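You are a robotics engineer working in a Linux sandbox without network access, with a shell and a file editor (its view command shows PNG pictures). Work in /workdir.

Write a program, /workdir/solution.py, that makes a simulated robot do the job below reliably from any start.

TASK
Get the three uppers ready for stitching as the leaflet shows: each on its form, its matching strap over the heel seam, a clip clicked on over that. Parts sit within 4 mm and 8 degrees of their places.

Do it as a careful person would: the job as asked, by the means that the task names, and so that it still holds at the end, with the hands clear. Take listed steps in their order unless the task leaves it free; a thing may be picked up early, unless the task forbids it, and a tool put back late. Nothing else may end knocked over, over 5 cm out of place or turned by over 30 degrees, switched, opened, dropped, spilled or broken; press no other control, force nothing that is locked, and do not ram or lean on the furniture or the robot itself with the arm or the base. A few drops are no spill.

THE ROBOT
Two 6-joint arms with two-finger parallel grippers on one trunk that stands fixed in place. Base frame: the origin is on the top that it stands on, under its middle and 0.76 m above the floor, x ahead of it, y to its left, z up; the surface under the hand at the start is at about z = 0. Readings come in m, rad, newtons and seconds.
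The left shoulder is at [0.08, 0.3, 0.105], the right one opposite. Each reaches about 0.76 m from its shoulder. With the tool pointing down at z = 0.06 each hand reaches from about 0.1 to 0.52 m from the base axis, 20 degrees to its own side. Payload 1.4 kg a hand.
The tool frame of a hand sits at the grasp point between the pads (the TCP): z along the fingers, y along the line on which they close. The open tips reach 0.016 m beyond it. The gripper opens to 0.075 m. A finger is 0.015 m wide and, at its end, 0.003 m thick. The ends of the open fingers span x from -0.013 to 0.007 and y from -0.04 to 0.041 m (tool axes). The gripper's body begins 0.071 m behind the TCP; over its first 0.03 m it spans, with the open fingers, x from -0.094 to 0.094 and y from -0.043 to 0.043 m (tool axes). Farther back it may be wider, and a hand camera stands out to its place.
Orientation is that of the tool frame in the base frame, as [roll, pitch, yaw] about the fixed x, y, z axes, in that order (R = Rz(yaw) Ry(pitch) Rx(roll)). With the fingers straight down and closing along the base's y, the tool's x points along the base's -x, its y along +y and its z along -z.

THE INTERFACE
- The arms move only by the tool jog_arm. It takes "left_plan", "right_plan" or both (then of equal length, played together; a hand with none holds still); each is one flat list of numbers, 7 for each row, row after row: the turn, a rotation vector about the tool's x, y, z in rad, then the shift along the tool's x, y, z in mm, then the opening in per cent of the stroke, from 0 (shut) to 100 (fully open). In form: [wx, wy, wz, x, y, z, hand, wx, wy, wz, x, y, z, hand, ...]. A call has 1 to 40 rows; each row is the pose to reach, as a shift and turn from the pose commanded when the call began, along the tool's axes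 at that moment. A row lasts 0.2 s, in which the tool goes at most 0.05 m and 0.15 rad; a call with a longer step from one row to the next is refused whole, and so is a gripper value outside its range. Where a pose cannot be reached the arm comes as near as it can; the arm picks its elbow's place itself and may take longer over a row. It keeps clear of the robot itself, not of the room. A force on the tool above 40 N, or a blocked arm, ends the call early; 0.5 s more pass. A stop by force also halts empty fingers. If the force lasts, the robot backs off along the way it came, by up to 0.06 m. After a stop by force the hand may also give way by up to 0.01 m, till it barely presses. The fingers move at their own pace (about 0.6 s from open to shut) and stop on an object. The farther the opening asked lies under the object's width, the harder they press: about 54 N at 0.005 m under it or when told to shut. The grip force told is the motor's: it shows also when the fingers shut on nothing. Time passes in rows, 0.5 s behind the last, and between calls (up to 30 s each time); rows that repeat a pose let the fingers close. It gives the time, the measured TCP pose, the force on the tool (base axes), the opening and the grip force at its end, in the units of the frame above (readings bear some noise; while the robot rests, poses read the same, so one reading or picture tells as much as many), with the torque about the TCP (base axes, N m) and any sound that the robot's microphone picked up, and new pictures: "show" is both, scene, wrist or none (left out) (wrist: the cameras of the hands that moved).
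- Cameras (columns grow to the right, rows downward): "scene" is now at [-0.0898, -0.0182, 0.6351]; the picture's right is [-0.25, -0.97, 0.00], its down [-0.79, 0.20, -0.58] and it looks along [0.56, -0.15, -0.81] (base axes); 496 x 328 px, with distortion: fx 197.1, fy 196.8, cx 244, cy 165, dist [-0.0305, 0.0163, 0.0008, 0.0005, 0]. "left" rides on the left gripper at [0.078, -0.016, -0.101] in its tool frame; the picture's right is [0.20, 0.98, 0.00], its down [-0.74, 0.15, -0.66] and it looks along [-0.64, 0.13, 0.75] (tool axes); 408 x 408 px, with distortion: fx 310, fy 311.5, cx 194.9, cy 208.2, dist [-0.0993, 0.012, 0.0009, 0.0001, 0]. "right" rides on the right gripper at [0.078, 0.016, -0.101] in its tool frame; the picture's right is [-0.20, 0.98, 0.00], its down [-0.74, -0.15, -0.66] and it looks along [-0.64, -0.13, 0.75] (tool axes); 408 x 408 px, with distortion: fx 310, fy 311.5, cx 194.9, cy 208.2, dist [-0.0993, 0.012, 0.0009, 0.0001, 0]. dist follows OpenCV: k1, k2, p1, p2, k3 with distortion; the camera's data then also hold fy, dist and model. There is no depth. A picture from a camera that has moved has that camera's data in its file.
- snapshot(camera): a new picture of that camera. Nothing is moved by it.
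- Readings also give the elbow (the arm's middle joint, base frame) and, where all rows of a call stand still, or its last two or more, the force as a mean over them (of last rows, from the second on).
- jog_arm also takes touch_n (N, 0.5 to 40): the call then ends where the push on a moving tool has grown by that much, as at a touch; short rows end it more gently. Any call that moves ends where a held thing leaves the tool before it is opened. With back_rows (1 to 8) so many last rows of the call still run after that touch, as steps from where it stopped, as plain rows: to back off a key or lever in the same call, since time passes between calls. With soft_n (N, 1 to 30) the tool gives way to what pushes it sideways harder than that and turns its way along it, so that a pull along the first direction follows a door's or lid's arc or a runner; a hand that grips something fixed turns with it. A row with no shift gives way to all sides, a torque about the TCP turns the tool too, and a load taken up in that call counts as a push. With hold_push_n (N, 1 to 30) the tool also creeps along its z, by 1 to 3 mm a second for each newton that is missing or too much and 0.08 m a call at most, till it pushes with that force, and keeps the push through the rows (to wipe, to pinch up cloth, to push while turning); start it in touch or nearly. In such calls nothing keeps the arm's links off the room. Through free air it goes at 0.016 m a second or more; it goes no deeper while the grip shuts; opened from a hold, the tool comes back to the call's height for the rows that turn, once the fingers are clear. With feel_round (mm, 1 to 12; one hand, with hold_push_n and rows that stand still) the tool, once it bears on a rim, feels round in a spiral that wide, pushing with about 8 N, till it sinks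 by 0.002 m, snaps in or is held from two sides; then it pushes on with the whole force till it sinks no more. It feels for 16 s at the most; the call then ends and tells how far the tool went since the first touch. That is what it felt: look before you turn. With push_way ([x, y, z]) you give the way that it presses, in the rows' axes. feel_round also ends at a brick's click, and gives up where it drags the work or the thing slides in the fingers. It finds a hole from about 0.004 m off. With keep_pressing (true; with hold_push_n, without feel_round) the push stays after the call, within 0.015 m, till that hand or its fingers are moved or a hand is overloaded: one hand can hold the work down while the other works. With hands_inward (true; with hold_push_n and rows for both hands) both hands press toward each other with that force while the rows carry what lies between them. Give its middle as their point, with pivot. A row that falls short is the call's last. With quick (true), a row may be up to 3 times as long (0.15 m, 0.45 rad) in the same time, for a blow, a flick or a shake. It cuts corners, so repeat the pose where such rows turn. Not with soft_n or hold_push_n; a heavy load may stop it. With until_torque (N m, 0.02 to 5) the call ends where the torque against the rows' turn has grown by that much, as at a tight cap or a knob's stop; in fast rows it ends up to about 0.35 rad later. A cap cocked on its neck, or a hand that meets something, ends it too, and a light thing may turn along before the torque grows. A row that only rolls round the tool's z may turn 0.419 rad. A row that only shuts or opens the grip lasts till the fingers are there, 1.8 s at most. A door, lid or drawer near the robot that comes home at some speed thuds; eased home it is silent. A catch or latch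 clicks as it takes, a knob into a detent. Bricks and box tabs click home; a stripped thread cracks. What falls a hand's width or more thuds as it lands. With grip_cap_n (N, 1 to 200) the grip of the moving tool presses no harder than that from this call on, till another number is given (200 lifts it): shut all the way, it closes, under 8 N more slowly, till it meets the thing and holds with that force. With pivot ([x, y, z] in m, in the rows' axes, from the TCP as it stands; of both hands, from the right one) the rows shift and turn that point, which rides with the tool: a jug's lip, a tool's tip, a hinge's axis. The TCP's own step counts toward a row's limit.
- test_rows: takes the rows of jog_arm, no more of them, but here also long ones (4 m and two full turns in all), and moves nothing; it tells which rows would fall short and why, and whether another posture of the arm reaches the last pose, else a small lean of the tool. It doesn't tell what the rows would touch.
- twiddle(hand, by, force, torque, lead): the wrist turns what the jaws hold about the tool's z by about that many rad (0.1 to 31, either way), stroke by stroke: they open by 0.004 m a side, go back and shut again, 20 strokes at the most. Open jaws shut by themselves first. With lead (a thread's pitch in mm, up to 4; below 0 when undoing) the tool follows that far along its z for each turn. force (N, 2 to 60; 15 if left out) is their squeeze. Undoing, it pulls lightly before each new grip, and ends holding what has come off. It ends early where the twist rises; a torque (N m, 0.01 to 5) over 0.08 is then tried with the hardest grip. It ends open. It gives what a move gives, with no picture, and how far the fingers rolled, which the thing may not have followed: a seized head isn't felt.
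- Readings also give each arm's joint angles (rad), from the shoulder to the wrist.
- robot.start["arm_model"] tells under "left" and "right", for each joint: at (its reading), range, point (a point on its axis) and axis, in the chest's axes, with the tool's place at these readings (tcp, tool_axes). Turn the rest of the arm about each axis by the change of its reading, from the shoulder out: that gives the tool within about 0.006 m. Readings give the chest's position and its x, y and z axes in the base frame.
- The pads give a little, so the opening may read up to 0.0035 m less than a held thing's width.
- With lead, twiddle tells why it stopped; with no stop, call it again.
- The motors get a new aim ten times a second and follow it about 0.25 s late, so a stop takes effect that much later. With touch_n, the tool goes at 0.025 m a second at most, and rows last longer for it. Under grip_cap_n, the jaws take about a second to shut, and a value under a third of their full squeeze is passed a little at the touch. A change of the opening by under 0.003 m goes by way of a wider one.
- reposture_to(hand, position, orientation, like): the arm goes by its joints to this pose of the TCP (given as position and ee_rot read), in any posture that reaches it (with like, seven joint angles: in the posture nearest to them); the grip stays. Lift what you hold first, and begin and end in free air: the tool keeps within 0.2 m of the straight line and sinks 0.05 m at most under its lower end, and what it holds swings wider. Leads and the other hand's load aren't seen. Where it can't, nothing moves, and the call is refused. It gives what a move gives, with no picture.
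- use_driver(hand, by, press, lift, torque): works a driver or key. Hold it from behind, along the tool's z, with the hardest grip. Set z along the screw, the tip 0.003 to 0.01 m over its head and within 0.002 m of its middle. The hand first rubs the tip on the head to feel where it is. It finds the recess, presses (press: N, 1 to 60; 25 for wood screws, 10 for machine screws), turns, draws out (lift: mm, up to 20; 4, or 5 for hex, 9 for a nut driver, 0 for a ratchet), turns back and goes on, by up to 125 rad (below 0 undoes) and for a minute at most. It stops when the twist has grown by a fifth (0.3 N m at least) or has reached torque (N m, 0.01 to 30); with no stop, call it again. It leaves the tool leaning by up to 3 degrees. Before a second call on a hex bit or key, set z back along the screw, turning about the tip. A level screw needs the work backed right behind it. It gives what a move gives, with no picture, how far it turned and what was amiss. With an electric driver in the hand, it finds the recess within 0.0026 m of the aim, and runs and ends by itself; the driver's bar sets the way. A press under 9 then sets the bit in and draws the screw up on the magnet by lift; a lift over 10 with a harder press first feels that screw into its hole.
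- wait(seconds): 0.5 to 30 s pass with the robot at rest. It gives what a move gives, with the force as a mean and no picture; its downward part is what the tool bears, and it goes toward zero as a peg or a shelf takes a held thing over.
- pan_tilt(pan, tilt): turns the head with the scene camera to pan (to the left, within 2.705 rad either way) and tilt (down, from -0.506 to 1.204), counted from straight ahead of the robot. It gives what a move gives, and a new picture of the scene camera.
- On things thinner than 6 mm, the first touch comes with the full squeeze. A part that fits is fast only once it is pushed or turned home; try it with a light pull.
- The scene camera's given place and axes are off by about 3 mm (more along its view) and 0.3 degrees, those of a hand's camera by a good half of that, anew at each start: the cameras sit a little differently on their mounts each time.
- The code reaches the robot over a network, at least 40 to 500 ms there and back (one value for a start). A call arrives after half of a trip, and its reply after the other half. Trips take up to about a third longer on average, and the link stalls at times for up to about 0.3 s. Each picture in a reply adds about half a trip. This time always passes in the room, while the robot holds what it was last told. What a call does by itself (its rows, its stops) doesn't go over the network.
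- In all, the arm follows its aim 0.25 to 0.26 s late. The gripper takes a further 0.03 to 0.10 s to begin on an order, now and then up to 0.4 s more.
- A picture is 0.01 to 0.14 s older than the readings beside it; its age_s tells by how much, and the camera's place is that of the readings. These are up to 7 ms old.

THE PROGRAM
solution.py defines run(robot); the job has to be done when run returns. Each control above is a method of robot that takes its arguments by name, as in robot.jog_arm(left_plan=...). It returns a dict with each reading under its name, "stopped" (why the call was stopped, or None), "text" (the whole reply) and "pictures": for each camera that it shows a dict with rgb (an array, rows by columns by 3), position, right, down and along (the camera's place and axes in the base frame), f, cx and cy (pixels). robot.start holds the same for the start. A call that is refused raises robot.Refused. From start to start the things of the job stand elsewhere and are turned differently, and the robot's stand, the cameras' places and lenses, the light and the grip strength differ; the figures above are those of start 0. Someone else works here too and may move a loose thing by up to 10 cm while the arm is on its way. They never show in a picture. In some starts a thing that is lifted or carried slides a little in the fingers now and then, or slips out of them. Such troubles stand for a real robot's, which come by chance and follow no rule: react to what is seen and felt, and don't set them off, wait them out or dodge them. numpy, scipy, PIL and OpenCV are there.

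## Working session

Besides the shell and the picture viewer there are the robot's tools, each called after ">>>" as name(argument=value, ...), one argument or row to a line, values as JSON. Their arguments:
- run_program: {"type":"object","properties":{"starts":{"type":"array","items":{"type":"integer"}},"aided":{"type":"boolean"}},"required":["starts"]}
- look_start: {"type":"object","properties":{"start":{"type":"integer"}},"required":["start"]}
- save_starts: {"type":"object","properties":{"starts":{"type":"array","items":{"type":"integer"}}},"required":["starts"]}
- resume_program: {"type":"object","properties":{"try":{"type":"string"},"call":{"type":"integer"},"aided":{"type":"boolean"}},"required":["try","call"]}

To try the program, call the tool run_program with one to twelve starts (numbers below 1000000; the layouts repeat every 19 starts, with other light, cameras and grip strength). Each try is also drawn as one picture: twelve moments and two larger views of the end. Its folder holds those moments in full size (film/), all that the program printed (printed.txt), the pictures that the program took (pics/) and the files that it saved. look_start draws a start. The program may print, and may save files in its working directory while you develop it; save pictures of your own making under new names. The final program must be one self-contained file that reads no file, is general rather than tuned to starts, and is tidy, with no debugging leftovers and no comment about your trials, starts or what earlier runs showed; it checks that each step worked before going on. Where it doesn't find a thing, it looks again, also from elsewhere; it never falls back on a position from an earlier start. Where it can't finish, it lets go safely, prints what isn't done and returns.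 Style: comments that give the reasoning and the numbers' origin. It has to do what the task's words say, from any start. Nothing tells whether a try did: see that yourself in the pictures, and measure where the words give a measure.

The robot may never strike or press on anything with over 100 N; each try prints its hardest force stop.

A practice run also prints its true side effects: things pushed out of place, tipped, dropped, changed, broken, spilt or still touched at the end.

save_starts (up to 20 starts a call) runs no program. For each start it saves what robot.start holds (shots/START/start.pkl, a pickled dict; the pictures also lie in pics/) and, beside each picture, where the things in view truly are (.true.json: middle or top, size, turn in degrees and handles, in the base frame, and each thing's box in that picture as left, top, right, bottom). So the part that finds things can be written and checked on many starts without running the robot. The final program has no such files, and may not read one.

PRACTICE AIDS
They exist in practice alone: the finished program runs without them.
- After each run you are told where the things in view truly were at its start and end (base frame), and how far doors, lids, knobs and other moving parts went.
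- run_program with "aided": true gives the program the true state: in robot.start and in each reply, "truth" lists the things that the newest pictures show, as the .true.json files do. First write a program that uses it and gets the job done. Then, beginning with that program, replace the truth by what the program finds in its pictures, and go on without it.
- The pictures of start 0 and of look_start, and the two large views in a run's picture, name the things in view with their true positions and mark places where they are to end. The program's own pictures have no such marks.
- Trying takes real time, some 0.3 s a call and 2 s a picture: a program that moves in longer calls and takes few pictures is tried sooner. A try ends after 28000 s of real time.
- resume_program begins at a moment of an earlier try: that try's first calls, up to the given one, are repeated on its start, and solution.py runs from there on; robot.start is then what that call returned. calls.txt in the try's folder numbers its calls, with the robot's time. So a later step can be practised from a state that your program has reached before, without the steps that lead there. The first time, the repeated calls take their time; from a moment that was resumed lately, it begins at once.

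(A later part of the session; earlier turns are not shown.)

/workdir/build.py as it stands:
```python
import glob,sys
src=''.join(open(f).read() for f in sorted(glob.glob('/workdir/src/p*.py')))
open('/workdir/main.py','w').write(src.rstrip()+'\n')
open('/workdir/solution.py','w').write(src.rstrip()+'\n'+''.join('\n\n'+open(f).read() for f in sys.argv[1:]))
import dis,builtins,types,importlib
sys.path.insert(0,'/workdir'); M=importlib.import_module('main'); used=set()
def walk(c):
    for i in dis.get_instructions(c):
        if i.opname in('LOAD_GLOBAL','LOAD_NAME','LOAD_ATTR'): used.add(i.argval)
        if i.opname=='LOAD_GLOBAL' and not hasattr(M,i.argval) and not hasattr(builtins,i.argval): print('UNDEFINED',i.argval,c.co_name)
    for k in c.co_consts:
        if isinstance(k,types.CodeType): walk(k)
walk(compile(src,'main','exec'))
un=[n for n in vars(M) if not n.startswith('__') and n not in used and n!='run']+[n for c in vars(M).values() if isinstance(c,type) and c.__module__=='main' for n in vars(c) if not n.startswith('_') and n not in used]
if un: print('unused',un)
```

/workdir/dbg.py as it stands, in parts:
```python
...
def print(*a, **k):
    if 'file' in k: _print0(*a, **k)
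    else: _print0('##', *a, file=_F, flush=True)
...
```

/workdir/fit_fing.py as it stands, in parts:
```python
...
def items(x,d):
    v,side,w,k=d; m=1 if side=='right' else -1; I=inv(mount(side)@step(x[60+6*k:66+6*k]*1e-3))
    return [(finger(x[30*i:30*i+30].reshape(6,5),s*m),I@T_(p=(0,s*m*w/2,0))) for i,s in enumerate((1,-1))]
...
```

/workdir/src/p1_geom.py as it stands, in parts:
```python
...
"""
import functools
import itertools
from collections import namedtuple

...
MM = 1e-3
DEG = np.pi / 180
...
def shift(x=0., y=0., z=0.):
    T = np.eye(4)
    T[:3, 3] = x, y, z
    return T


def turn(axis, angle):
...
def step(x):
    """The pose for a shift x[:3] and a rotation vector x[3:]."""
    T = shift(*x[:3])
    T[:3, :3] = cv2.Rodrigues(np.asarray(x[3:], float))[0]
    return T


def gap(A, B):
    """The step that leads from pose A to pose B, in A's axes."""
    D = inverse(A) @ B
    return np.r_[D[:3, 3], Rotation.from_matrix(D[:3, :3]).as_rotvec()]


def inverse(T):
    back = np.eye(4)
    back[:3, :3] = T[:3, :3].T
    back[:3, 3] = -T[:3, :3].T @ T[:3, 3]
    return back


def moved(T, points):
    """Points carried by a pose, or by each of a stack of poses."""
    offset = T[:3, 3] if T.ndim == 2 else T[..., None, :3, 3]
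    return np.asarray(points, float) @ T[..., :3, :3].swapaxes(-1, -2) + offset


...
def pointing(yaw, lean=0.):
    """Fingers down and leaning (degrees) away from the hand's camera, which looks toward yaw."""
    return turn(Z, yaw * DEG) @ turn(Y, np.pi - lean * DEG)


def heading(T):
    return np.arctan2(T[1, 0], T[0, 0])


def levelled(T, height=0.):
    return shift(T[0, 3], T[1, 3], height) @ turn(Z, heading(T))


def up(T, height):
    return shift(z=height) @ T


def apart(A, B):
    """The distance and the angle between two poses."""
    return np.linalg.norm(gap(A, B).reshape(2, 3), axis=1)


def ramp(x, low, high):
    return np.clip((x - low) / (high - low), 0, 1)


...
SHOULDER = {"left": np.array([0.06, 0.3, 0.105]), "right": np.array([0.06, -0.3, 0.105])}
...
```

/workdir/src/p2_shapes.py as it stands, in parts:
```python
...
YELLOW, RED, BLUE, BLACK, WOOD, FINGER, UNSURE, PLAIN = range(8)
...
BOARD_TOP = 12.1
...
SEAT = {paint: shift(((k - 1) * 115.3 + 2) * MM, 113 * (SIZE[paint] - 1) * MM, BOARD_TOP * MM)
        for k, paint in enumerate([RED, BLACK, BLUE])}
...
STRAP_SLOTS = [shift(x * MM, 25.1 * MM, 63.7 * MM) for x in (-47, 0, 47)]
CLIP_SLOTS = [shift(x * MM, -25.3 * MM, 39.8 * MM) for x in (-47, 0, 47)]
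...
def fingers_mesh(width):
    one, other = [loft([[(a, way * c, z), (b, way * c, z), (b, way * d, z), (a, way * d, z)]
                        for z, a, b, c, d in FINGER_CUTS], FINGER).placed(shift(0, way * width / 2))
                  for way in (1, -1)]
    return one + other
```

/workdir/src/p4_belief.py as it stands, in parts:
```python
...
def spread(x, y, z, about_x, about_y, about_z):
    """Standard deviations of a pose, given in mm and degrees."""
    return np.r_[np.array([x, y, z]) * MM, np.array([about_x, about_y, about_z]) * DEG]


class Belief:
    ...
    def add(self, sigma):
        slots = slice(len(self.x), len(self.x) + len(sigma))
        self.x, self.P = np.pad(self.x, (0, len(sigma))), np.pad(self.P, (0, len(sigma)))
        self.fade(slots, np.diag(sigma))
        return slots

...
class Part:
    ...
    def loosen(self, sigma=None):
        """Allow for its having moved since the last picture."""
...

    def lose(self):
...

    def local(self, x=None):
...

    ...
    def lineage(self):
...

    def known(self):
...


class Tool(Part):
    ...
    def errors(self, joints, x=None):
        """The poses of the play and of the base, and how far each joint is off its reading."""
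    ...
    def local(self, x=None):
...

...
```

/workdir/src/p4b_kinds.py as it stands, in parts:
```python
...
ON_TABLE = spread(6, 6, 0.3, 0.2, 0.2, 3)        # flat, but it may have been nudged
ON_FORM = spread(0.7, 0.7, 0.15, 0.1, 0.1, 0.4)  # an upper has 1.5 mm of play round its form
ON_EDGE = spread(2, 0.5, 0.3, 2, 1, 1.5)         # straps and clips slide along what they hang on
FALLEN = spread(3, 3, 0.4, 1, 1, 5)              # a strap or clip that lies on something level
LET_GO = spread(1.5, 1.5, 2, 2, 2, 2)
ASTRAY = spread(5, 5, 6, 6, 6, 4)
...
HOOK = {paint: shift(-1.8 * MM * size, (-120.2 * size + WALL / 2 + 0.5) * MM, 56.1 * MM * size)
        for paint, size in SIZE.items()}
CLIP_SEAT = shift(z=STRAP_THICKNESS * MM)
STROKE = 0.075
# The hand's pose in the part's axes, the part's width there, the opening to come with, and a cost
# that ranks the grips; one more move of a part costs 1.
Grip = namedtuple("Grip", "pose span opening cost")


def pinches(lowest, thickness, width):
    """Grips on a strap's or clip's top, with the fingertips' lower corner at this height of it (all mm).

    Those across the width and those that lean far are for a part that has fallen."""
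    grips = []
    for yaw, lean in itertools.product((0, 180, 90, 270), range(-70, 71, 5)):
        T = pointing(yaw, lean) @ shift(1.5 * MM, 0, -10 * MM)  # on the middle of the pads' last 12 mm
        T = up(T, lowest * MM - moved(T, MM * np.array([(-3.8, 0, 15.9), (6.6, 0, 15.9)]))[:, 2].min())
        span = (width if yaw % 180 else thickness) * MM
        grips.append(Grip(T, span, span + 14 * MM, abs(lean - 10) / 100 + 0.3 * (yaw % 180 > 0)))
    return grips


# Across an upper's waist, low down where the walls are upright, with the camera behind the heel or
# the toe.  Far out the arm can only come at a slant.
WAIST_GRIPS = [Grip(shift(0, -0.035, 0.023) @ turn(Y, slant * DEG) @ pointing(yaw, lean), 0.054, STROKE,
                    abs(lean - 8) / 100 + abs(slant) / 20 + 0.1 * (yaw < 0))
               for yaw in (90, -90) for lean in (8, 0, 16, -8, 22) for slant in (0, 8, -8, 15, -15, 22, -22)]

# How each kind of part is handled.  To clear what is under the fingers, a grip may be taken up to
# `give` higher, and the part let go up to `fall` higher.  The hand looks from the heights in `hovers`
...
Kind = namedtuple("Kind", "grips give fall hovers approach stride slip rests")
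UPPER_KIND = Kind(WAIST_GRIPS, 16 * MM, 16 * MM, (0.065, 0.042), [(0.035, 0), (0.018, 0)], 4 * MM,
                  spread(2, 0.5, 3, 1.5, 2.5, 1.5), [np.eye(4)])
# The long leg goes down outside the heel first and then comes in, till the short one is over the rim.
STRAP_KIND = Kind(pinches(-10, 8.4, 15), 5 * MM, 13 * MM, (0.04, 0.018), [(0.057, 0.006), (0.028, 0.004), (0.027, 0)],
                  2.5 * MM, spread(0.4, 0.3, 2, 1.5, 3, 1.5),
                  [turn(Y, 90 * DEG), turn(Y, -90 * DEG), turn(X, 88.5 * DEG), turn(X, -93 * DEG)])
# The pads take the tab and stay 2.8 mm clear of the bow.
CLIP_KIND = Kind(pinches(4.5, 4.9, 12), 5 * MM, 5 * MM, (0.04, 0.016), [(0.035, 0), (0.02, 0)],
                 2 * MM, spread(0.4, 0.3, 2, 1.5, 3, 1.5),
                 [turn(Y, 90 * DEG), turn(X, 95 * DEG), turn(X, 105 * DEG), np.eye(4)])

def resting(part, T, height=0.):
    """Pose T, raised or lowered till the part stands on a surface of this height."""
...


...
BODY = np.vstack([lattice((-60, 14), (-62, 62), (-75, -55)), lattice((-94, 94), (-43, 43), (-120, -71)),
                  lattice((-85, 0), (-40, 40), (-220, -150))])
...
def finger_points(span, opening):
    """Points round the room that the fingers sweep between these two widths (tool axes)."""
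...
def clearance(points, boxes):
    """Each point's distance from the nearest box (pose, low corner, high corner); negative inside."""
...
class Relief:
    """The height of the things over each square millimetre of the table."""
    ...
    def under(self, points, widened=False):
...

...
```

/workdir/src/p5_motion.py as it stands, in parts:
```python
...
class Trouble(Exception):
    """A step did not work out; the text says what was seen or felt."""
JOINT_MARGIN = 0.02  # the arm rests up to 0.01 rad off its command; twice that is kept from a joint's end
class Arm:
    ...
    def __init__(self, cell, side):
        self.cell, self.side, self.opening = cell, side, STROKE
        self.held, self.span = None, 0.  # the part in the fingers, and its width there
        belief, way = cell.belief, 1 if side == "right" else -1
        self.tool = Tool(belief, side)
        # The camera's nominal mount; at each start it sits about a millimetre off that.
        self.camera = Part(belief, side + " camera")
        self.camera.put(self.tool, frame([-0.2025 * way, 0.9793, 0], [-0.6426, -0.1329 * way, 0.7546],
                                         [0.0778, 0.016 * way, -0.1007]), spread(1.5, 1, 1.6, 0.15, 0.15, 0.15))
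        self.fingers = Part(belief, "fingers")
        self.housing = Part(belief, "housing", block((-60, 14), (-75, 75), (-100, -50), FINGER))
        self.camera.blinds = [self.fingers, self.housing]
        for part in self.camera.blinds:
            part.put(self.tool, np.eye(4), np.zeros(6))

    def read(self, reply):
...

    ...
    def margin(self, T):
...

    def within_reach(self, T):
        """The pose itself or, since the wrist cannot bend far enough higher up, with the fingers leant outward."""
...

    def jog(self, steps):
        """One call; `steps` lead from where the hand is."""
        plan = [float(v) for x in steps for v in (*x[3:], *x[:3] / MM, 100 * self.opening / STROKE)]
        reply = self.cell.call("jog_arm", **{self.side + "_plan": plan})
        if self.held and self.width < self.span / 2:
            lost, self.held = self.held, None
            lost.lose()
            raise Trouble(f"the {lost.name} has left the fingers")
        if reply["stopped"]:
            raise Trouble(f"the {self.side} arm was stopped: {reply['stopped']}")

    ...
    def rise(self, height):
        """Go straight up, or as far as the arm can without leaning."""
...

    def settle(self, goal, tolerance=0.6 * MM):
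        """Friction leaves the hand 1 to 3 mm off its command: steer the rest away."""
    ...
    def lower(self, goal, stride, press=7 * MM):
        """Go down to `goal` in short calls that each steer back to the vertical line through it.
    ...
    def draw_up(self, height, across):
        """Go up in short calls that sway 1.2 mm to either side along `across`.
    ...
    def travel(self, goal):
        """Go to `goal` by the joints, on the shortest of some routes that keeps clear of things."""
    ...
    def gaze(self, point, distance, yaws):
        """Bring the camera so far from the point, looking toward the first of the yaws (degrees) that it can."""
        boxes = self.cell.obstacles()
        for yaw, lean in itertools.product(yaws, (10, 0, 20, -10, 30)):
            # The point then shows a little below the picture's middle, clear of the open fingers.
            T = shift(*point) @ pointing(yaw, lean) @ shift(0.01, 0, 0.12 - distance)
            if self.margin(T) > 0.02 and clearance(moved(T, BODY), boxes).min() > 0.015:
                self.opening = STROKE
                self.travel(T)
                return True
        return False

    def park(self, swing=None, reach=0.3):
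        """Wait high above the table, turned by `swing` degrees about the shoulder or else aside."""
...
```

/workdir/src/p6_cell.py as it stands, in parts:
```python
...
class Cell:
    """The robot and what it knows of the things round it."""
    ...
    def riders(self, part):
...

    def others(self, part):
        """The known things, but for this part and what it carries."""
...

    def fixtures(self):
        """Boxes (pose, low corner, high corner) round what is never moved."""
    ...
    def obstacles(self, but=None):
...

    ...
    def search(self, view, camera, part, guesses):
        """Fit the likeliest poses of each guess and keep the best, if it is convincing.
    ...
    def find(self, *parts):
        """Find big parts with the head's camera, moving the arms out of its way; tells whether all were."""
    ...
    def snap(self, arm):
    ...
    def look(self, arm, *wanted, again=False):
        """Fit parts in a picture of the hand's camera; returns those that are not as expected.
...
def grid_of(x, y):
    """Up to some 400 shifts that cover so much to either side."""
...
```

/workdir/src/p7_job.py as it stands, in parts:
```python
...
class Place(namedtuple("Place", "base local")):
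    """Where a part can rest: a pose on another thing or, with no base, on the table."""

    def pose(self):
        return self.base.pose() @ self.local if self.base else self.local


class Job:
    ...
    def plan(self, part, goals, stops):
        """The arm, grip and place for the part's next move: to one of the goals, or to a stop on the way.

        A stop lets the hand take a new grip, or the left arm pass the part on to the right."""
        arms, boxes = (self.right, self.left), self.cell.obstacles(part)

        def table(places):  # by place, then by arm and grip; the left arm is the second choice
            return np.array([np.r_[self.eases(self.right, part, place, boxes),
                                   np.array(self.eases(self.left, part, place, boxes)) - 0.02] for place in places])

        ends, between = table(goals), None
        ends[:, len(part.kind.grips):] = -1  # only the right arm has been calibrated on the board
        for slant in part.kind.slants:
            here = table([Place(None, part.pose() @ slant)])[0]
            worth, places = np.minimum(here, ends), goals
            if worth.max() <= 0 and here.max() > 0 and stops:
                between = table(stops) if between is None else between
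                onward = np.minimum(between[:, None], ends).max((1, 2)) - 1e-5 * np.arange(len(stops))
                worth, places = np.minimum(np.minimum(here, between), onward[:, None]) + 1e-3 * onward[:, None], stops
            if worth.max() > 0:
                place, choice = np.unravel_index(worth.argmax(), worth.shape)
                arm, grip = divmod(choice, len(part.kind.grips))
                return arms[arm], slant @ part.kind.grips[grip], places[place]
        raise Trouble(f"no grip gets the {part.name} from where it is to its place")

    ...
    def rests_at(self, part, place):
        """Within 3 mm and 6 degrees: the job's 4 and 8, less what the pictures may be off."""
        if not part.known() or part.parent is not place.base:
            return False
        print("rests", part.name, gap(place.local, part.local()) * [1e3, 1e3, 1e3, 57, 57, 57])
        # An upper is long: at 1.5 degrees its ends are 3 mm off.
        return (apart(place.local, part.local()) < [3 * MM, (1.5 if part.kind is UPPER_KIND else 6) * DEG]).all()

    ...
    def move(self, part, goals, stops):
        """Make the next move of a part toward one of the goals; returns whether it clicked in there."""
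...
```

View /workdir/start0/pics/000_scene.png

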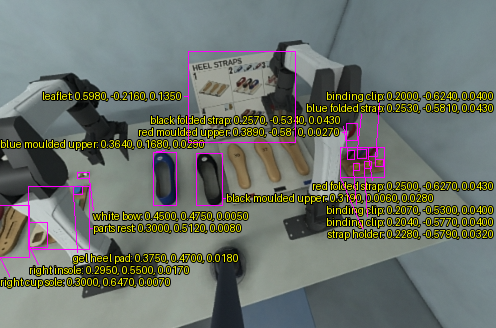

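```bash
cd /workdir; mkdir -p bak/old7; mv src/p7_job.py bak/old7/
python3 - <<'EOF'
import re
def sub(f,a,b):
    s=open(f).read(); assert s.count(a)==1,(f,a,s.count(a)); open(f,'w').write(s.replace(a,b))
sub('src/p1_geom.py','from collections import namedtuple','from collections import Counter, namedtuple')
f='src/p4b_kinds.py'
sub(f,'''# The hand's pose in the part's axes, the part's width there, the opening to come with, and a cost
# that ranks the grips; one more move of a part costs 1.
Grip = namedtuple("Grip", "pose span opening cost")
''','''# The hand's pose in the part's axes before and after the pads have closed, the part's width there,
# the opening to come with, and a cost that ranks the grips; one more move of a part costs 1.
Grip = namedtuple("Grip", "pose hold span opening cost")
''')
sub(f,'''    """Grips on a strap's or clip's top, with the fingertips' lower corner at this height of it (all mm).
''','''    """Grips on a strap's or clip's top, with the fingertips' lowest corner at this height of it (all mm).
''')
sub(f,'''    grips = []
    for yaw, lean in itertools.product((0, 180, 90, 270), range(-70, 71, 5)):
        T = pointing(yaw, lean) @ shift(1.5 * MM, 0, -10 * MM)  # on the middle of the pads' last 12 mm
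        T = up(T, lowest * MM - moved(T, MM * np.array([(-3.8, 0, 15.9), (6.6, 0, 15.9)]))[:, 2].min())
        span = (width if yaw % 180 else thickness) * MM
        grips.append(Grip(T, span, span + 14 * MM, abs(lean - 10) / 100 + 0.3 * (yaw % 180 > 0)))
    return grips


# Across an upper's waist, low down where the walls are upright, with the camera behind the heel or
# the toe.  Far out the arm can only come at a slant.
WAIST_GRIPS = [Grip(shift(0, -0.035, 0.023) @ turn(Y, slant * DEG) @ pointing(yaw, lean), 0.054, STROKE,
                    abs(lean - 8) / 100 + abs(slant) / 20 + 0.1 * (yaw < 0))
               for yaw in (90, -90) for lean in (8, 0, 16, -8, 22) for slant in (0, 8, -8, 15, -15, 22, -22)]
''','''    grips, tip = [], MM * np.array([(-3.8, 0, 15.9), (6.6, 0, 15.9), (6.9, 0, 4), (-14.6, 0, 4)])  # a pad's last 12 mm
    for yaw, lean in itertools.product((0, 180, 90, 270), range(-70, 71, 5)):
        T = pointing(yaw, lean) @ shift(*-tip.mean(0))
        T = up(T, lowest * MM - moved(T, tip)[:, 2].min())
        span = (width if yaw % 180 else thickness) * MM
        grips.append(Grip(T, T, span, span + 14 * MM, abs(lean - 10) / 100 + 0.3 * (yaw % 180 > 0)))
    return grips


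def waist_grips():
    """Grips across an upper's waist, low down where the walls are upright, from behind the heel or the toe.

    Far out the arm can only come at a slant; the closing pads then roll the upper by half of it."""
    grips = []
    for yaw, lean, slant in itertools.product((90, -90), (8, 0, 16, -8, 22), (0, 8, -8, 15, -15, 22, -22)):
        pose, hold = [shift(0, -0.035, 0.023) @ turn(Y, angle * DEG) @ pointing(yaw, lean) for angle in (slant, slant / 2)]
        grips.append(Grip(pose, hold, 0.054, STROKE, abs(lean - 8) / 100 + abs(slant) / 20 + 0.1 * (yaw < 0)))
    return grips

''')
sub(f,'Kind(WAIST_GRIPS,','Kind(waist_grips(),')
sub(f,'''STRAP_KIND = Kind(pinches(-10, 8.4, 15), 5 * MM,''','''STRAP_KIND = Kind(pinches(-10, 8.4, 15), 6 * MM,''')
sub(f,'''CLIP_KIND = Kind(pinches(4.5, 4.9, 12), 5 * MM,''','''CLIP_KIND = Kind(pinches(4.5, 4.9, 12), 6 * MM,''')
sub(f,'''[turn(Y, 90 * DEG), turn(Y, -90 * DEG), turn(X, 88.5 * DEG), turn(X, -93 * DEG)])''','''[lying(90, 90), lying(-90, 90), lying(0, 88.5), lying(180, 93)])''')
sub(f,'''[turn(Y, 90 * DEG), turn(X, 95 * DEG), turn(X, 105 * DEG), np.eye(4)])''','''[lying(90, 90), lying(0, 95), lying(0, 105), lying(0, 0)])''')
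sub(f,'''# How each kind of part is handled.''','''
def lying(side, tipped):
    """A strap or clip turned about its length and tipped over along x (degrees); side 0 is that of the long leg."""
    return turn(Y, tipped * DEG) @ turn(Z, (side + 90) * DEG)


# How each kind of part is handled.''')
f='src/p5_motion.py'
sub(f,'''        self.held, self.span = None, 0.  # the part in the fingers, and its width there''','''        self.held, self.grasp = None, None  # the part in the fingers, and the grip that it was taken with''')
sub(f,'self.width < self.span / 2','self.width < self.grasp.span / 2')
sub(f,'''        boxes = self.cell.obstacles()
        for yaw, lean in itertools.product(yaws, (10, 0, 20, -10, 30)):
            # The point then shows a little below the picture's middle, clear of the open fingers.
            T = shift(*point) @ pointing(yaw, lean) @ shift(0.01, 0, 0.12 - distance)
            if self.margin(T) > 0.02 and clearance(moved(T, BODY), boxes).min() > 0.015:
''','''        boxes, points = self.cell.obstacles(), np.vstack([BODY, fingers_mesh(STROKE).points])
        for back, yaw, lean in itertools.product((0, 0.03, 0.06), yaws, (10, 0, 20, -10, 30)):
            # The point then shows a little below the picture's middle, clear of the open fingers.
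            T = shift(*point) @ pointing(yaw, lean) @ shift(0.01, 0, 0.12 - distance - back)
            if self.margin(T) > 0.02 and clearance(moved(T, points), boxes).min() > 0.012:
''')
EOF
cat > src/p7_plan.py <<'EOF'
# --------------------------------------------------------------------------------- planning

class Place(namedtuple("Place", "base rest footing release cost", defaults=(np.eye(4), 0.))):
    """Where a part can rest: a pose on another thing or, with no base, on the table.

    `footing` is the part's sigma there, and `release` leads on to the pose in which it is let go."""

    def pose(self):
        return self.base.pose() @ self.rest if self.base else self.rest

    def holds(self, part):
        """Within 3 mm and 6 degrees: the job's 4 and 8, less what the pictures may be off."""
        angle = 1.5 if part.kind is UPPER_KIND else 6  # an upper is long: at 1.5 degrees its ends are 3 mm off
        return part.known() and part.parent is self.base and all(apart(self.rest, part.local()) < [3 * MM, angle * DEG])


def seat_of(cell, upper):
    return Place(cell.board, SEAT[upper.paint], ON_FORM)


def berths(cell, part):
    """The free places on other things that a part fits."""
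    if part.kind in (None, UPPER_KIND):
        return [seat_of(cell, part)] if part.kind else []
    slots, lift = (STRAP_SLOTS, np.eye(4)) if part.kind is STRAP_KIND else (CLIP_SLOTS, CLIP_SEAT)
    places = [Place(cell.holder, slot @ turn(Z, way), ON_EDGE) for slot in slots for way in (0, np.pi) if cell.holder.known()]
    places += [Place(upper, HOOK[paint] @ lift, ON_EDGE, cost=0.4)  # a heel is harder to leave again
               for paint, upper in cell.uppers.items() if seat_of(cell, upper).holds(upper)]
    taken = [thing.pose() for thing in cell.others(part) if thing.kind is part.kind]
    return [place for place in places if all(apart(place.pose(), T)[0] > 0.025 for T in taken)]


def perches(cell, part):
    """Where a strap or clip can wait.  On the holder's straight edges it may be let go aslant: it swings back."""
    places = berths(cell, part)
    return [place for place in places if part.kind is STRAP_KIND and place.base is not cell.holder] + [
        place._replace(release=up(turn(Y, tilt * DEG), 7.5 * MM * abs(np.sin(tilt * DEG))), cost=abs(tilt) / 100)
        for place in places if place.base is cell.holder for tilt in (0, 25, -25, 48, -48)]


def bench(cell, pitch):
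    """Points on the stretch of table that the job's things are laid out on."""
    return moved(cell.board.pose(), [(x, y, 0) for x in np.arange(-0.42, 0.43, pitch) for y in np.arange(-0.23, 0.1, pitch)])


def spots(cell, part, rests):
    """Free places on the table for a part that lies in one of these ways; the nearer, the cheaper."""
    boxes, here = cell.obstacles(part)[1:], part.pose()[:3, 3]
    points = part.mesh.points[::len(part.mesh.points) // 60 + 1]
    rests = [resting(part, turn(Z, yaw * DEG) @ rest) for rest in rests for yaw in range(0, 360, 30)]
    poses = np.array([shift(x, y) @ rest for x, y, _ in bench(cell, 0.06) for rest in rests])
    return [Place(None, T, ON_TABLE if part.kind is UPPER_KIND else FALLEN, cost=0.6 + np.linalg.norm(T[:3, 3] - here))
            for T in poses[clearance(moved(poses, points), boxes).min(1) > 0.03]]


class Planner:
    """Finds the cheapest chain of moves that gets a part to a goal.

    A stop on the way lets the hand take a new grip, or the left arm pass the part on to the right."""

    def __init__(self, cell, part):
        self.cell, self.part, self.kind, self.arms = cell, part, part.kind, list(cell.arms.values())
        self.relief, self.fixtures = Relief(cell.others(part)), cell.fixtures()[1:]

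    def lift(self, T, grip):
        return self.relief.lift(T, finger_points(grip.span, grip.opening))

    def strain(self, poses, grip, allowance):
        """For each of the hand's poses and each arm, what it costs to be there; infinite where it cannot be."""
        costs = np.full((len(poses), 2), np.inf)
        # The hand comes from above, so the fingers must point down and close nearly level.
        some = np.flatnonzero((poses[:, 2, 2] < -0.3) & (abs(poses[:, 2, 1]) < 0.42))
        margins = np.stack([np.minimum(arm.margin(poses[some]), arm.margin(up(poses[some], self.kind.approach[-1][0])))
                            for arm in self.arms], 1)
        some, margins = some[margins.max(1) > -0.01], margins[margins.max(1) > -0.01]
        if len(some):
            T = poses[some]
            lift, room = self.lift(T, grip), clearance(moved(T, BODY[::3]), self.fixtures).min(1)
            cost = 0.6 * lift / allowance + ramp(-room, -0.03, 0) ** 2 + 0.6 * ramp(np.arccos(-T[:, 2, 2]), 0.4, 1.2)
            costs[some] = np.where((margins > -0.01) & ((lift < allowance) & (room > 0))[:, None],
                                   cost[:, None] + ramp(-margins, -0.12, 0.01) ** 2, np.inf)
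        return costs

    def taking(self, grips, poses):
        """Costs by pose, grip and arm; the left arm is the second choice."""
        return np.stack([self.strain(np.array(poses) @ grip.pose, grip, self.kind.give) + grip.cost
                         for grip in grips], 1) + [0, 0.3]

    def putting(self, grips, places):
        """Costs by place, grip and arm; only the right arm is calibrated well enough to fit parts."""
        poses = np.array([place.pose() @ place.release for place in places])
        extra = np.array([[[place.cost, np.inf if place.base else place.cost]] for place in places])
        return np.stack([self.strain(poses @ grip.hold, grip, self.kind.fall) for grip in grips], 1) + extra

    def next_move(self, goals, failed=()):
        """The arm, grip and place of the first move.  Grips like the `failed` ones cost more."""
        part, grips = self.part, self.kind.grips
        if part.parent in [arm.tool for arm in self.arms]:
            firsts = [arm.grasp._replace(hold=inverse(part.local())) for arm in self.arms if arm.held is part]
            start = np.array([0 if arm.held is part else np.inf for arm in self.arms])
        else:
            firsts = grips
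            start = self.taking(grips, [part.pose()]) + [[0.3 * sum(apart(grip.pose, other.pose)[1] < 0.25 for other in failed)]
                                                         for grip in grips]
        total, stops = start + self.putting(firsts, goals), []
        # Stops are only worked out while the best chain so far costs more than one with them would.
        for least, more in [(1.2, lambda: perches(self.cell, part)), (2.6, lambda: spots(self.cell, part, self.kind.rests))]:
            if total.min() > least and (stops := stops + more()):
                taking, putting = self.taking(grips, [stop.pose() for stop in stops]), self.putting(grips, goals + stops)
                ahead = np.r_[np.zeros(len(goals)), np.full(len(stops), np.inf)][:, None, None]
                for _ in range(3):
                    ahead[len(goals):, 0, 0] = 1 + (taking + (putting + ahead).min(0)).min((1, 2))
                total = start + (putting if firsts is grips else self.putting(firsts, goals + stops)) + ahead
        if total.min() == np.inf:
            raise Trouble(f"no grip gets the {part.name} from where it is to its place")
        place, grip, arm = np.unravel_index(total.argmin(), total.shape)
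        self.cost = total.min()
        return self.arms[arm], firsts[grip], (goals + stops)[place]


EOF
cat > src/p8_watch.py <<'EOF'
# --------------------------------------------------------------------------------- watching

ALONG = np.outer(np.arange(-20, 21) * MM, [1, 0, 0])  # how far along its edge a hanging part is looked for


def middle(part):
    return moved(part.pose(), (part.mesh.points.min(0) + part.mesh.points.max(0)) / 2)


class Watch:
    """Keeps the belief true with the hands' cameras."""

    def __init__(self, cell):
        self.cell, self.right = cell, cell.arms["right"]
        self.sweeps = Counter()

    def calibrate(self):
        """Views of the bolted board from several sides reveal the right arm's errors."""
        cell, arm, board = self.cell, self.right, self.cell.board
        board.loosen(spread(4, 4, 0.1, 0.05, 0.05, 0.5))
        arm.opening, seen = STROKE, 0
        for yaw, x, y in [(90, 0, -0.05), (130, 0.06, -0.04), (175, 0.06, -0.06), (60, -0.12, -0.05),
                          (5, -0.05, -0.05), (50, 0.02, -0.1)]:
            arm.travel(board.pose() @ shift(x, y, 0.13) @ pointing(yaw, 12))
            cell.snap(arm)
            poses = [board.pose() @ turn(Z, angle * DEG) for angle in range(-9, 10, 3)]
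            seen += (seen and not cell.look(arm, board, again=True)
                     or cell.search(cell.view, arm.camera, board, [Guess(None, None, poses, grid_of(0.04, 0.04))]))
        if seen < 3:
            board.lose()
            raise Trouble("the hand's camera does not see the board")

    def guesses(self, part, spot, loose=True):
        """How a part may rest near a spot: in a place that it fits or, if `loose`, level or leaning on something."""
        guesses = [Guess(place.base, place.footing, [place.rest], ALONG if place.footing is ON_EDGE else np.zeros((1, 3)))
                   for place in berths(self.cell, part) if np.linalg.norm(place.pose()[:3, 3] - spot) < 0.05]
        if not loose:
            return guesses
        big = part.kind in (None, UPPER_KIND)
        height = float(Relief(self.cell.others(part)).under(spot))
        centred = shift(*-(part.mesh.points.min(0) + part.mesh.points.max(0)) / 2)

        def poses(height, tilts):
            return [resting(part, shift(*spot) @ turn(Z, yaw * DEG) @ turn(Y, tilt * DEG) @ rest @ centred, height)
                    for rest in (part.kind.rests if part.kind else [np.eye(4)])
                    for yaw in np.arange(0, 360, 7.5 if big else 15) for tilt in tilts]

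        shifts = grid_of(0.06, 0.06) if big else grid_of(0.018, 0.018)
        guesses += [Guess(None, ON_TABLE if big else FALLEN, poses(level, [0]), shifts) for level in {0., height}]
        return guesses + ([Guess(None, ASTRAY, poses(height, [-15, 15]), shifts)] if part.kind else [])

    def refind(self, arm, part):
        """Search the last picture round where a part was."""
        # One picture is not enough to tell a fallen strap or clip from the things round it.
        guesses = self.guesses(part, middle(part), loose=part.footing() is not ON_EDGE)
        if not self.cell.search(self.cell.view, arm.camera, part, guesses):
            part.lose()
            raise Trouble(f"the {part.name} is not where it was")

    def locate(self, arm, part):
        """Make sure in a new picture where a part is that the hand is about to take, and what it rests on."""
        expected, things = part.pose(), [thing for thing in part.lineage()[::-1] if thing is not self.cell.board]
        for thing in things:
            thing.loosen()
        missing = self.cell.look(arm, *things)
        for thing in things:
            if thing in missing:
                self.refind(arm, thing)
        if any(apart(expected, part.pose()) > [0.025, 15 * DEG]):
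            raise Trouble(f"the {part.name} has moved")

    def check_hold(self, arm, base=None):
        """See how the held part sits in the fingers, and where the thing is that it goes on."""
        cell, part = self.cell, arm.held
        bases = [] if base in (None, cell.board) else [base]
        for thing in [part] + bases:
            thing.loosen()
        missing = cell.look(arm, part, *bases)
        if part in missing:  # it slides down between the pads and swings about them
            poses = [shift(z=0.01) @ turn(Y, angle * DEG) @ shift(z=-0.01) @ part.local() for angle in range(-30, 31, 6)]
            slides = np.outer(np.arange(-0.6, 0.1, 0.02) * np.ptp(part.mesh.points[:, 2]), [0, 0, 1])
            if not cell.search(cell.view, arm.camera, part, [Guess(arm.tool, part.sigma, poses, slides)]):
                raise Trouble(f"the {part.name} is not seen in the fingers")
        part.sigma = part.kind.slip
        if base in missing and bases:
            self.refind(arm, base)
            raise Trouble(f"the {base.name} has moved")

    def inspect(self, upper):
        """Look at an upper on its form and at what hangs on its heel; if in doubt, from other sides too."""
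        cell, arm, seat = self.cell, self.right, seat_of(self.cell, upper)
        things = doubtful = [upper] + cell.riders(upper)
        # From the side a strap stands out against the background; from a little behind, the form's tag shows too.
        for yaws in [(20, 160, 90), (160, 20, 90), (65, 115, 90)]:
            if doubtful and arm.gaze((seat.pose() @ HOOK[upper.paint])[:3, 3], 0.17, heading(seat.pose()) / DEG + np.array(yaws)):
                for thing in doubtful:
                    thing.loosen(LET_GO)
                missing = cell.look(arm, *doubtful)
                doubtful = [thing for thing in doubtful if thing in missing]
        for rider in things[1:]:
            rider.sigma = ON_EDGE
        if seat.holds(upper):
            upper.put(cell.board, levelled(upper.local(), BOARD_TOP * MM), ON_FORM)
        for thing in doubtful:
            self.refind(arm, thing)

    def survey_holder(self):
        """See which way the holder faces and which strap hangs where, from more sides if the fingers hide one."""
        cell, arm, holder = self.cell, self.right, self.cell.holder
        views = [holder.pose() @ turn(Z, side * DEG) @ shift(-0.04, 0, 0.12) @ pointing(0, 10) for side in range(-150, 180, 60)]
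        arm.opening = STROKE
        for T in sorted(views, key=lambda T: -arm.margin(arm.within_reach(T)))[:3]:
            straps = [strap for strap in cell.straps.values() if strap.anchor is None and strap.lost_at is None]
            if straps:
                arm.travel(T)
                cell.look(arm)
                self.refind(arm, holder)
            for strap in straps:
                cell.search(cell.view, arm.camera, strap, [Guess(holder, ON_EDGE, STRAP_SLOTS, ALONG)])

    def identify(self, part, spot, yaws):
        """Search two close pictures round a spot; the second looks across what the first has shown."""
        cell, arm = self.cell, self.right
        for _ in range(2):
            part.parent = part.anchor = None
            if not arm.gaze(spot, 0.25 if part.kind in (None, UPPER_KIND) else 0.165, yaws):
                return False
            cell.look(arm)
            if not cell.search(cell.view, arm.camera, part, self.guesses(part, spot)):
                return False
            spot = middle(part)
            x, y = np.linalg.svd((moved(part.pose(), part.mesh.points) - spot)[:, :2], full_matrices=False)[2][0]
            yaws = np.arctan2(y, x) / DEG + np.array([70, -70, 110, -110, 40, -40, 140, -140])
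        return True

    def sweep(self, part):
        """Go over the table with the right hand's camera, outward from where the part was; each time from another side."""
        cell, arm, tried = self.cell, self.right, []
        aside = (0, 60, -60)[self.sweeps[part] % 3]
        self.sweeps[part] += 1
        origin = (cell.board.pose() if part.lost_at is None else part.lost_at)[:3, 3] * [1, 1, 0]
        for point in [origin] + sorted(bench(cell, 0.14), key=lambda point: np.linalg.norm(point - origin)):
            x, y, _ = point - SHOULDER["right"]
            yaws = np.arctan2(y, x) / DEG + np.array([aside, 0, 45, -45, 90, -90])
            if arm.gaze(point, 0.27, yaws):
                cell.look(arm)
                blobs = cell.blobs(cell.view, arm.camera, part, 24 if part.kind in (None, UPPER_KIND) else 6)
                for spot in [spot for spot in blobs if all(np.linalg.norm(spot - other) > 0.025 for other in tried)][:2]:
                    tried.append(spot)
                    if self.identify(part, spot, yaws):
                        return
        raise Trouble(f"the {part.name} is nowhere to be seen")

    def seek(self, part):
        """Find a part that is not known, or the thing that it rests on."""
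        part = part.lineage()[-1]
        if part.kind in (None, UPPER_KIND):
            self.cell.find(part)
        elif part.lost_at is None and not self.cell.holder.known():
            return self.seek(self.cell.holder)
        elif part.lost_at is None:
            self.survey_holder()
        if not part.known():
            self.sweep(part)


EOF
sed -i 's/loose=part.footing() is not ON_EDGE/loose=part.sigma is not ON_EDGE/' src/p8_watch.py
cat > src/p9_job.py <<'EOF'
# ---------------------------------------------------------------------------------- the job

class Job:
    TRIES = 16  # searches and moves that one step may take, stops on the way and failed ones included

    def __init__(self, robot):
        self.cell = Cell(robot)
        self.watch = Watch(self.cell)
        self.calibrated = self.reviewed = False
        self.fast = set()  # the clips that have clicked on
        self.failed = {part: [] for part in self.cell.things}  # grips that did not work out
        self.fumbles = 0  # troubles since the held part was taken

    # -- taking and putting

    def take(self, arm, part, grip):
        cell, kind = self.cell, part.kind

        def goal(height=0.):
            T = part.pose() @ grip.pose
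            return up(T, height + min(Planner(cell, part).lift(T, grip), kind.give))

        for other in set(cell.arms.values()) - {arm}:
            other.park()
        arm.opening = grip.opening
        arm.travel(goal(kind.hovers[0]))
        self.watch.locate(arm, part)
        self.failed[part].append(grip)  # till it has worked
        arm.settle(arm.within_reach(goal(kind.hovers[1])), 1.5 * MM)
        self.watch.locate(arm, part)
        left = arm.lower(goal(), kind.hovers[1] / 4, 9 * MM)
        if left > kind.hovers[1] / 4:
            raise Trouble(f"the fingers met something {left / MM:.0f} mm before the {part.name}")
        if kind is UPPER_KIND:
            self.watch.locate(arm, part)
        arm.settle(goal(), 1.5 * MM if kind is UPPER_KIND else 0.9 * MM)
        arm.grip(0)
        if abs(arm.width / grip.span - 1) > 0.3:
            width = arm.width
            arm.grip(grip.opening)
            raise Trouble(f"the fingers closed to {width / MM:.1f} mm on the {part.name}")
        # The pads centre the part and turn it flat against them; how far a slanted one rolls is uncertain.
        origin = Place(part.parent, part.local(), part.sigma)
        error = gap(arm.tool.pose(), part.pose() @ grip.pose) * [1, 0, 1, 0, 1, 0]
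        roll = apart(grip.pose, grip.hold)[1] * np.array([0, 0.03, 0, 0.8, 0, 0.2])
        arm.held, arm.grasp, self.fumbles = part, grip, 0
        part.put(arm.tool, step(error) @ inverse(grip.hold), np.hypot(kind.slip, roll))
        if not self.lift_off(arm, origin.base):
            self.let_go(arm, origin)
            self.watch.inspect(origin.base)
            raise Trouble(f"the {origin.base.name} came along with the {part.name}")
        self.fast.discard(part)
        self.watch.check_hold(arm)
        self.failed[part].pop()

    def lift_off(self, arm, base):
        """Raise the held part and tell whether it came free.  If a heel comes along, both go down again."""
        start, height = arm.tool.pose(), arm.held.kind.approach[0][0]
        if base and base.kind is UPPER_KIND:
            arm.draw_up(0.027, base.pose()[:3, 1])  # 5 mm more than a strap's short leg
            base.loosen()
            if base in self.cell.look(arm, base):
                arm.lower(start, 3 * MM)
                return False
            height -= 0.027
        arm.rise(height)
        return True

    def put(self, arm, place):
        cell, part, kind = self.cell, arm.held, arm.held.kind
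        pressed, clicks = kind is CLIP_KIND and place.base in cell.uppers.values(), cell.clicks

        def goal(height=0., back=0.):
            return up(place.pose() @ shift(y=-back) @ place.release @ inverse(part.local()), height)

        arm.travel(goal(*kind.approach[0]))
        if place.base:  # the table is found by touch alone
            self.watch.check_hold(arm, place.base)
            for offsets in kind.approach[1:]:
                arm.settle(arm.within_reach(goal(*offsets)), 0.8 * MM)
                self.watch.check_hold(arm, place.base)
            arm.settle(goal(*kind.approach[-1]), 0.8 * MM)
        lift = Planner(cell, part).lift(goal(), arm.grasp)
        if lift > kind.fall or arm.margin(goal()) < -JOINT_MARGIN:
            raise Trouble(f"the {part.name} has slid too far in the fingers")
        if pressed:  # a clip clicks at about 5 N; it gets up to 16
            arm.lower(goal(-4 * MM), kind.stride, 18 * MM)
            home = cell.clicks > clicks
        else:  # the others fall the last bit
            home = arm.lower(goal(max(lift, 0.5 * MM)), kind.stride) < 6 * MM or not place.base
        if not home and self.lift_off(arm, place.base):  # what holds against a pull is home too
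            raise Trouble(f"the {part.name} did not go home")
        if pressed:
            self.fast.add(part)
        self.let_go(arm, place)

    def let_go(self, arm, place):
        part, arm.held = arm.held, None
        part.put(place.base, place.rest, place.footing)
        arm.grip(arm.grasp.opening)
        arm.rise(0.05 if part.kind is UPPER_KIND else 0.03)

    def put_away(self, arm):
        """Free the hand: hang the part up or, if it keeps giving trouble, set it on the table as it is held."""
        cell, part = self.cell, arm.held
        places = spots(cell, part, [part.pose() @ shift(*inverse(part.pose())[:3, 3])])
        self.put(arm, Planner(cell, part).next_move(places + (perches(cell, part) if self.fumbles < 3 else []))[2])

    # -- the steps

    def goals(self, part, upper):
        if part is upper:
            return [seat_of(self.cell, upper)]
        # An upper may sit 1.5 mm to one side on its form.  The strap goes halfway between its seam and the
        # form's middle, and the clip halfway between the seam and the strap, so that each is close to both.
        hook = HOOK[upper.paint]
        if part.kind is STRAP_KIND:
            return [Place(upper, hook @ shift(gap(upper.local() @ hook, SEAT[upper.paint] @ hook)[X] / 2), ON_EDGE)]
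        seat = hook @ shift(*gap(hook, self.cell.straps[upper.paint].local())[:2] / 2) @ CLIP_SEAT
        return [Place(upper, seat @ turn(Z, way), ON_EDGE) for way in (0, np.pi)]

    def advance(self, part, upper):
        """Do what is due next to get the part to its place with this upper."""
        self.reviewed = False
        arm = next((arm for arm in self.cell.arms.values() if arm.held), None)
        if arm and (arm.held is not part or self.fumbles >= 3):
            self.put_away(arm)
        elif not part.known():
            self.watch.seek(part)
        else:
            goals = self.goals(part, upper)
            if not arm:
                arm, grip, _ = Planner(self.cell, part).next_move(goals, self.failed[part])
                self.take(arm, part, grip)
            place = Planner(self.cell, part).next_move(goals)[2]
            self.put(arm, place)
            if any(place is goal for goal in goals):
                self.watch.inspect(upper)

    def prepare(self):
        cell = self.cell
        cell.find(cell.board, cell.holder, *cell.uppers.values())
        if not cell.board.known():
            raise Trouble("the head's camera does not see the board")
        self.watch.calibrate()
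        self.calibrated = True

    def review(self):
        for upper in self.cell.uppers.values():
            self.watch.inspect(upper)
        self.reviewed = True

    def open_steps(self):
        """What is left to do, in the leaflet's order: a text and an action for each step."""
        cell = self.cell
        if not self.calibrated:
            yield "finding the board", self.prepare
        for paint in (BLACK, BLUE, RED):  # black first: that clears the table beside the board
            upper = cell.uppers[paint]
            if not seat_of(cell, upper).holds(upper):
                yield f"the {upper.name} on its form", functools.partial(self.advance, upper, upper)
        bare = [upper for upper in cell.uppers.values() if not self.fast & set(cell.riders(upper))]
        for upper in bare:  # red first: its strap may need a stop on a free heel
            strap = cell.straps[upper.paint]
            if not Place(upper, HOOK[upper.paint], ON_EDGE).holds(strap):
                yield f"the {strap.name} over its seam", functools.partial(self.advance, strap, upper)
        for upper in bare:
            free = [clip for clip in cell.clips if clip not in self.fast or clip.parent not in cell.uppers.values()]
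            clip = max(free, key=lambda clip: clip.parent is not cell.holder)  # one that is on its way comes first
            yield f"a clip on the {upper.name}", functools.partial(self.advance, clip, upper)
        if not self.reviewed:
            yield "the last look at all three", self.review

    def attempt(self, action):
        """Run an action; after trouble, draw the hands up."""
        try:
            action()
        except Trouble as trouble:
            print(f"Trouble: {trouble}.")
            self.fumbles += 1
            for arm in self.cell.arms.values():
                if arm.tool.pose()[2, 3] < 0.11:
                    with contextlib.suppress(Trouble):
                        arm.rise(0.04)

    def work(self):
        tries = Counter()
        for text, action in iter(lambda: next(self.open_steps(), None), None):
            tries[text] += 1
            if tries[text] > self.TRIES:
                return
            self.attempt(action)

    def finish(self):
        for arm in self.cell.arms.values():
            for _ in range(5):
                if arm.held:
                    self.attempt(functools.partial(self.put_away, arm))
            self.attempt(arm.park)
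        left = [text for text, _ in self.open_steps()]
        print(f"Not done: {'; '.join(left)}." if left else "All three uppers are ready for stitching.")


def run(robot):
    job = Job(robot)
    try:
        job.work()
    finally:
        job.finish()
EOF
sed -i 's/^import functools/import contextlib\nimport functools/' src/p1_geom.py
python3 build.py
```

```text
unused ['poses', 'shifts']
```

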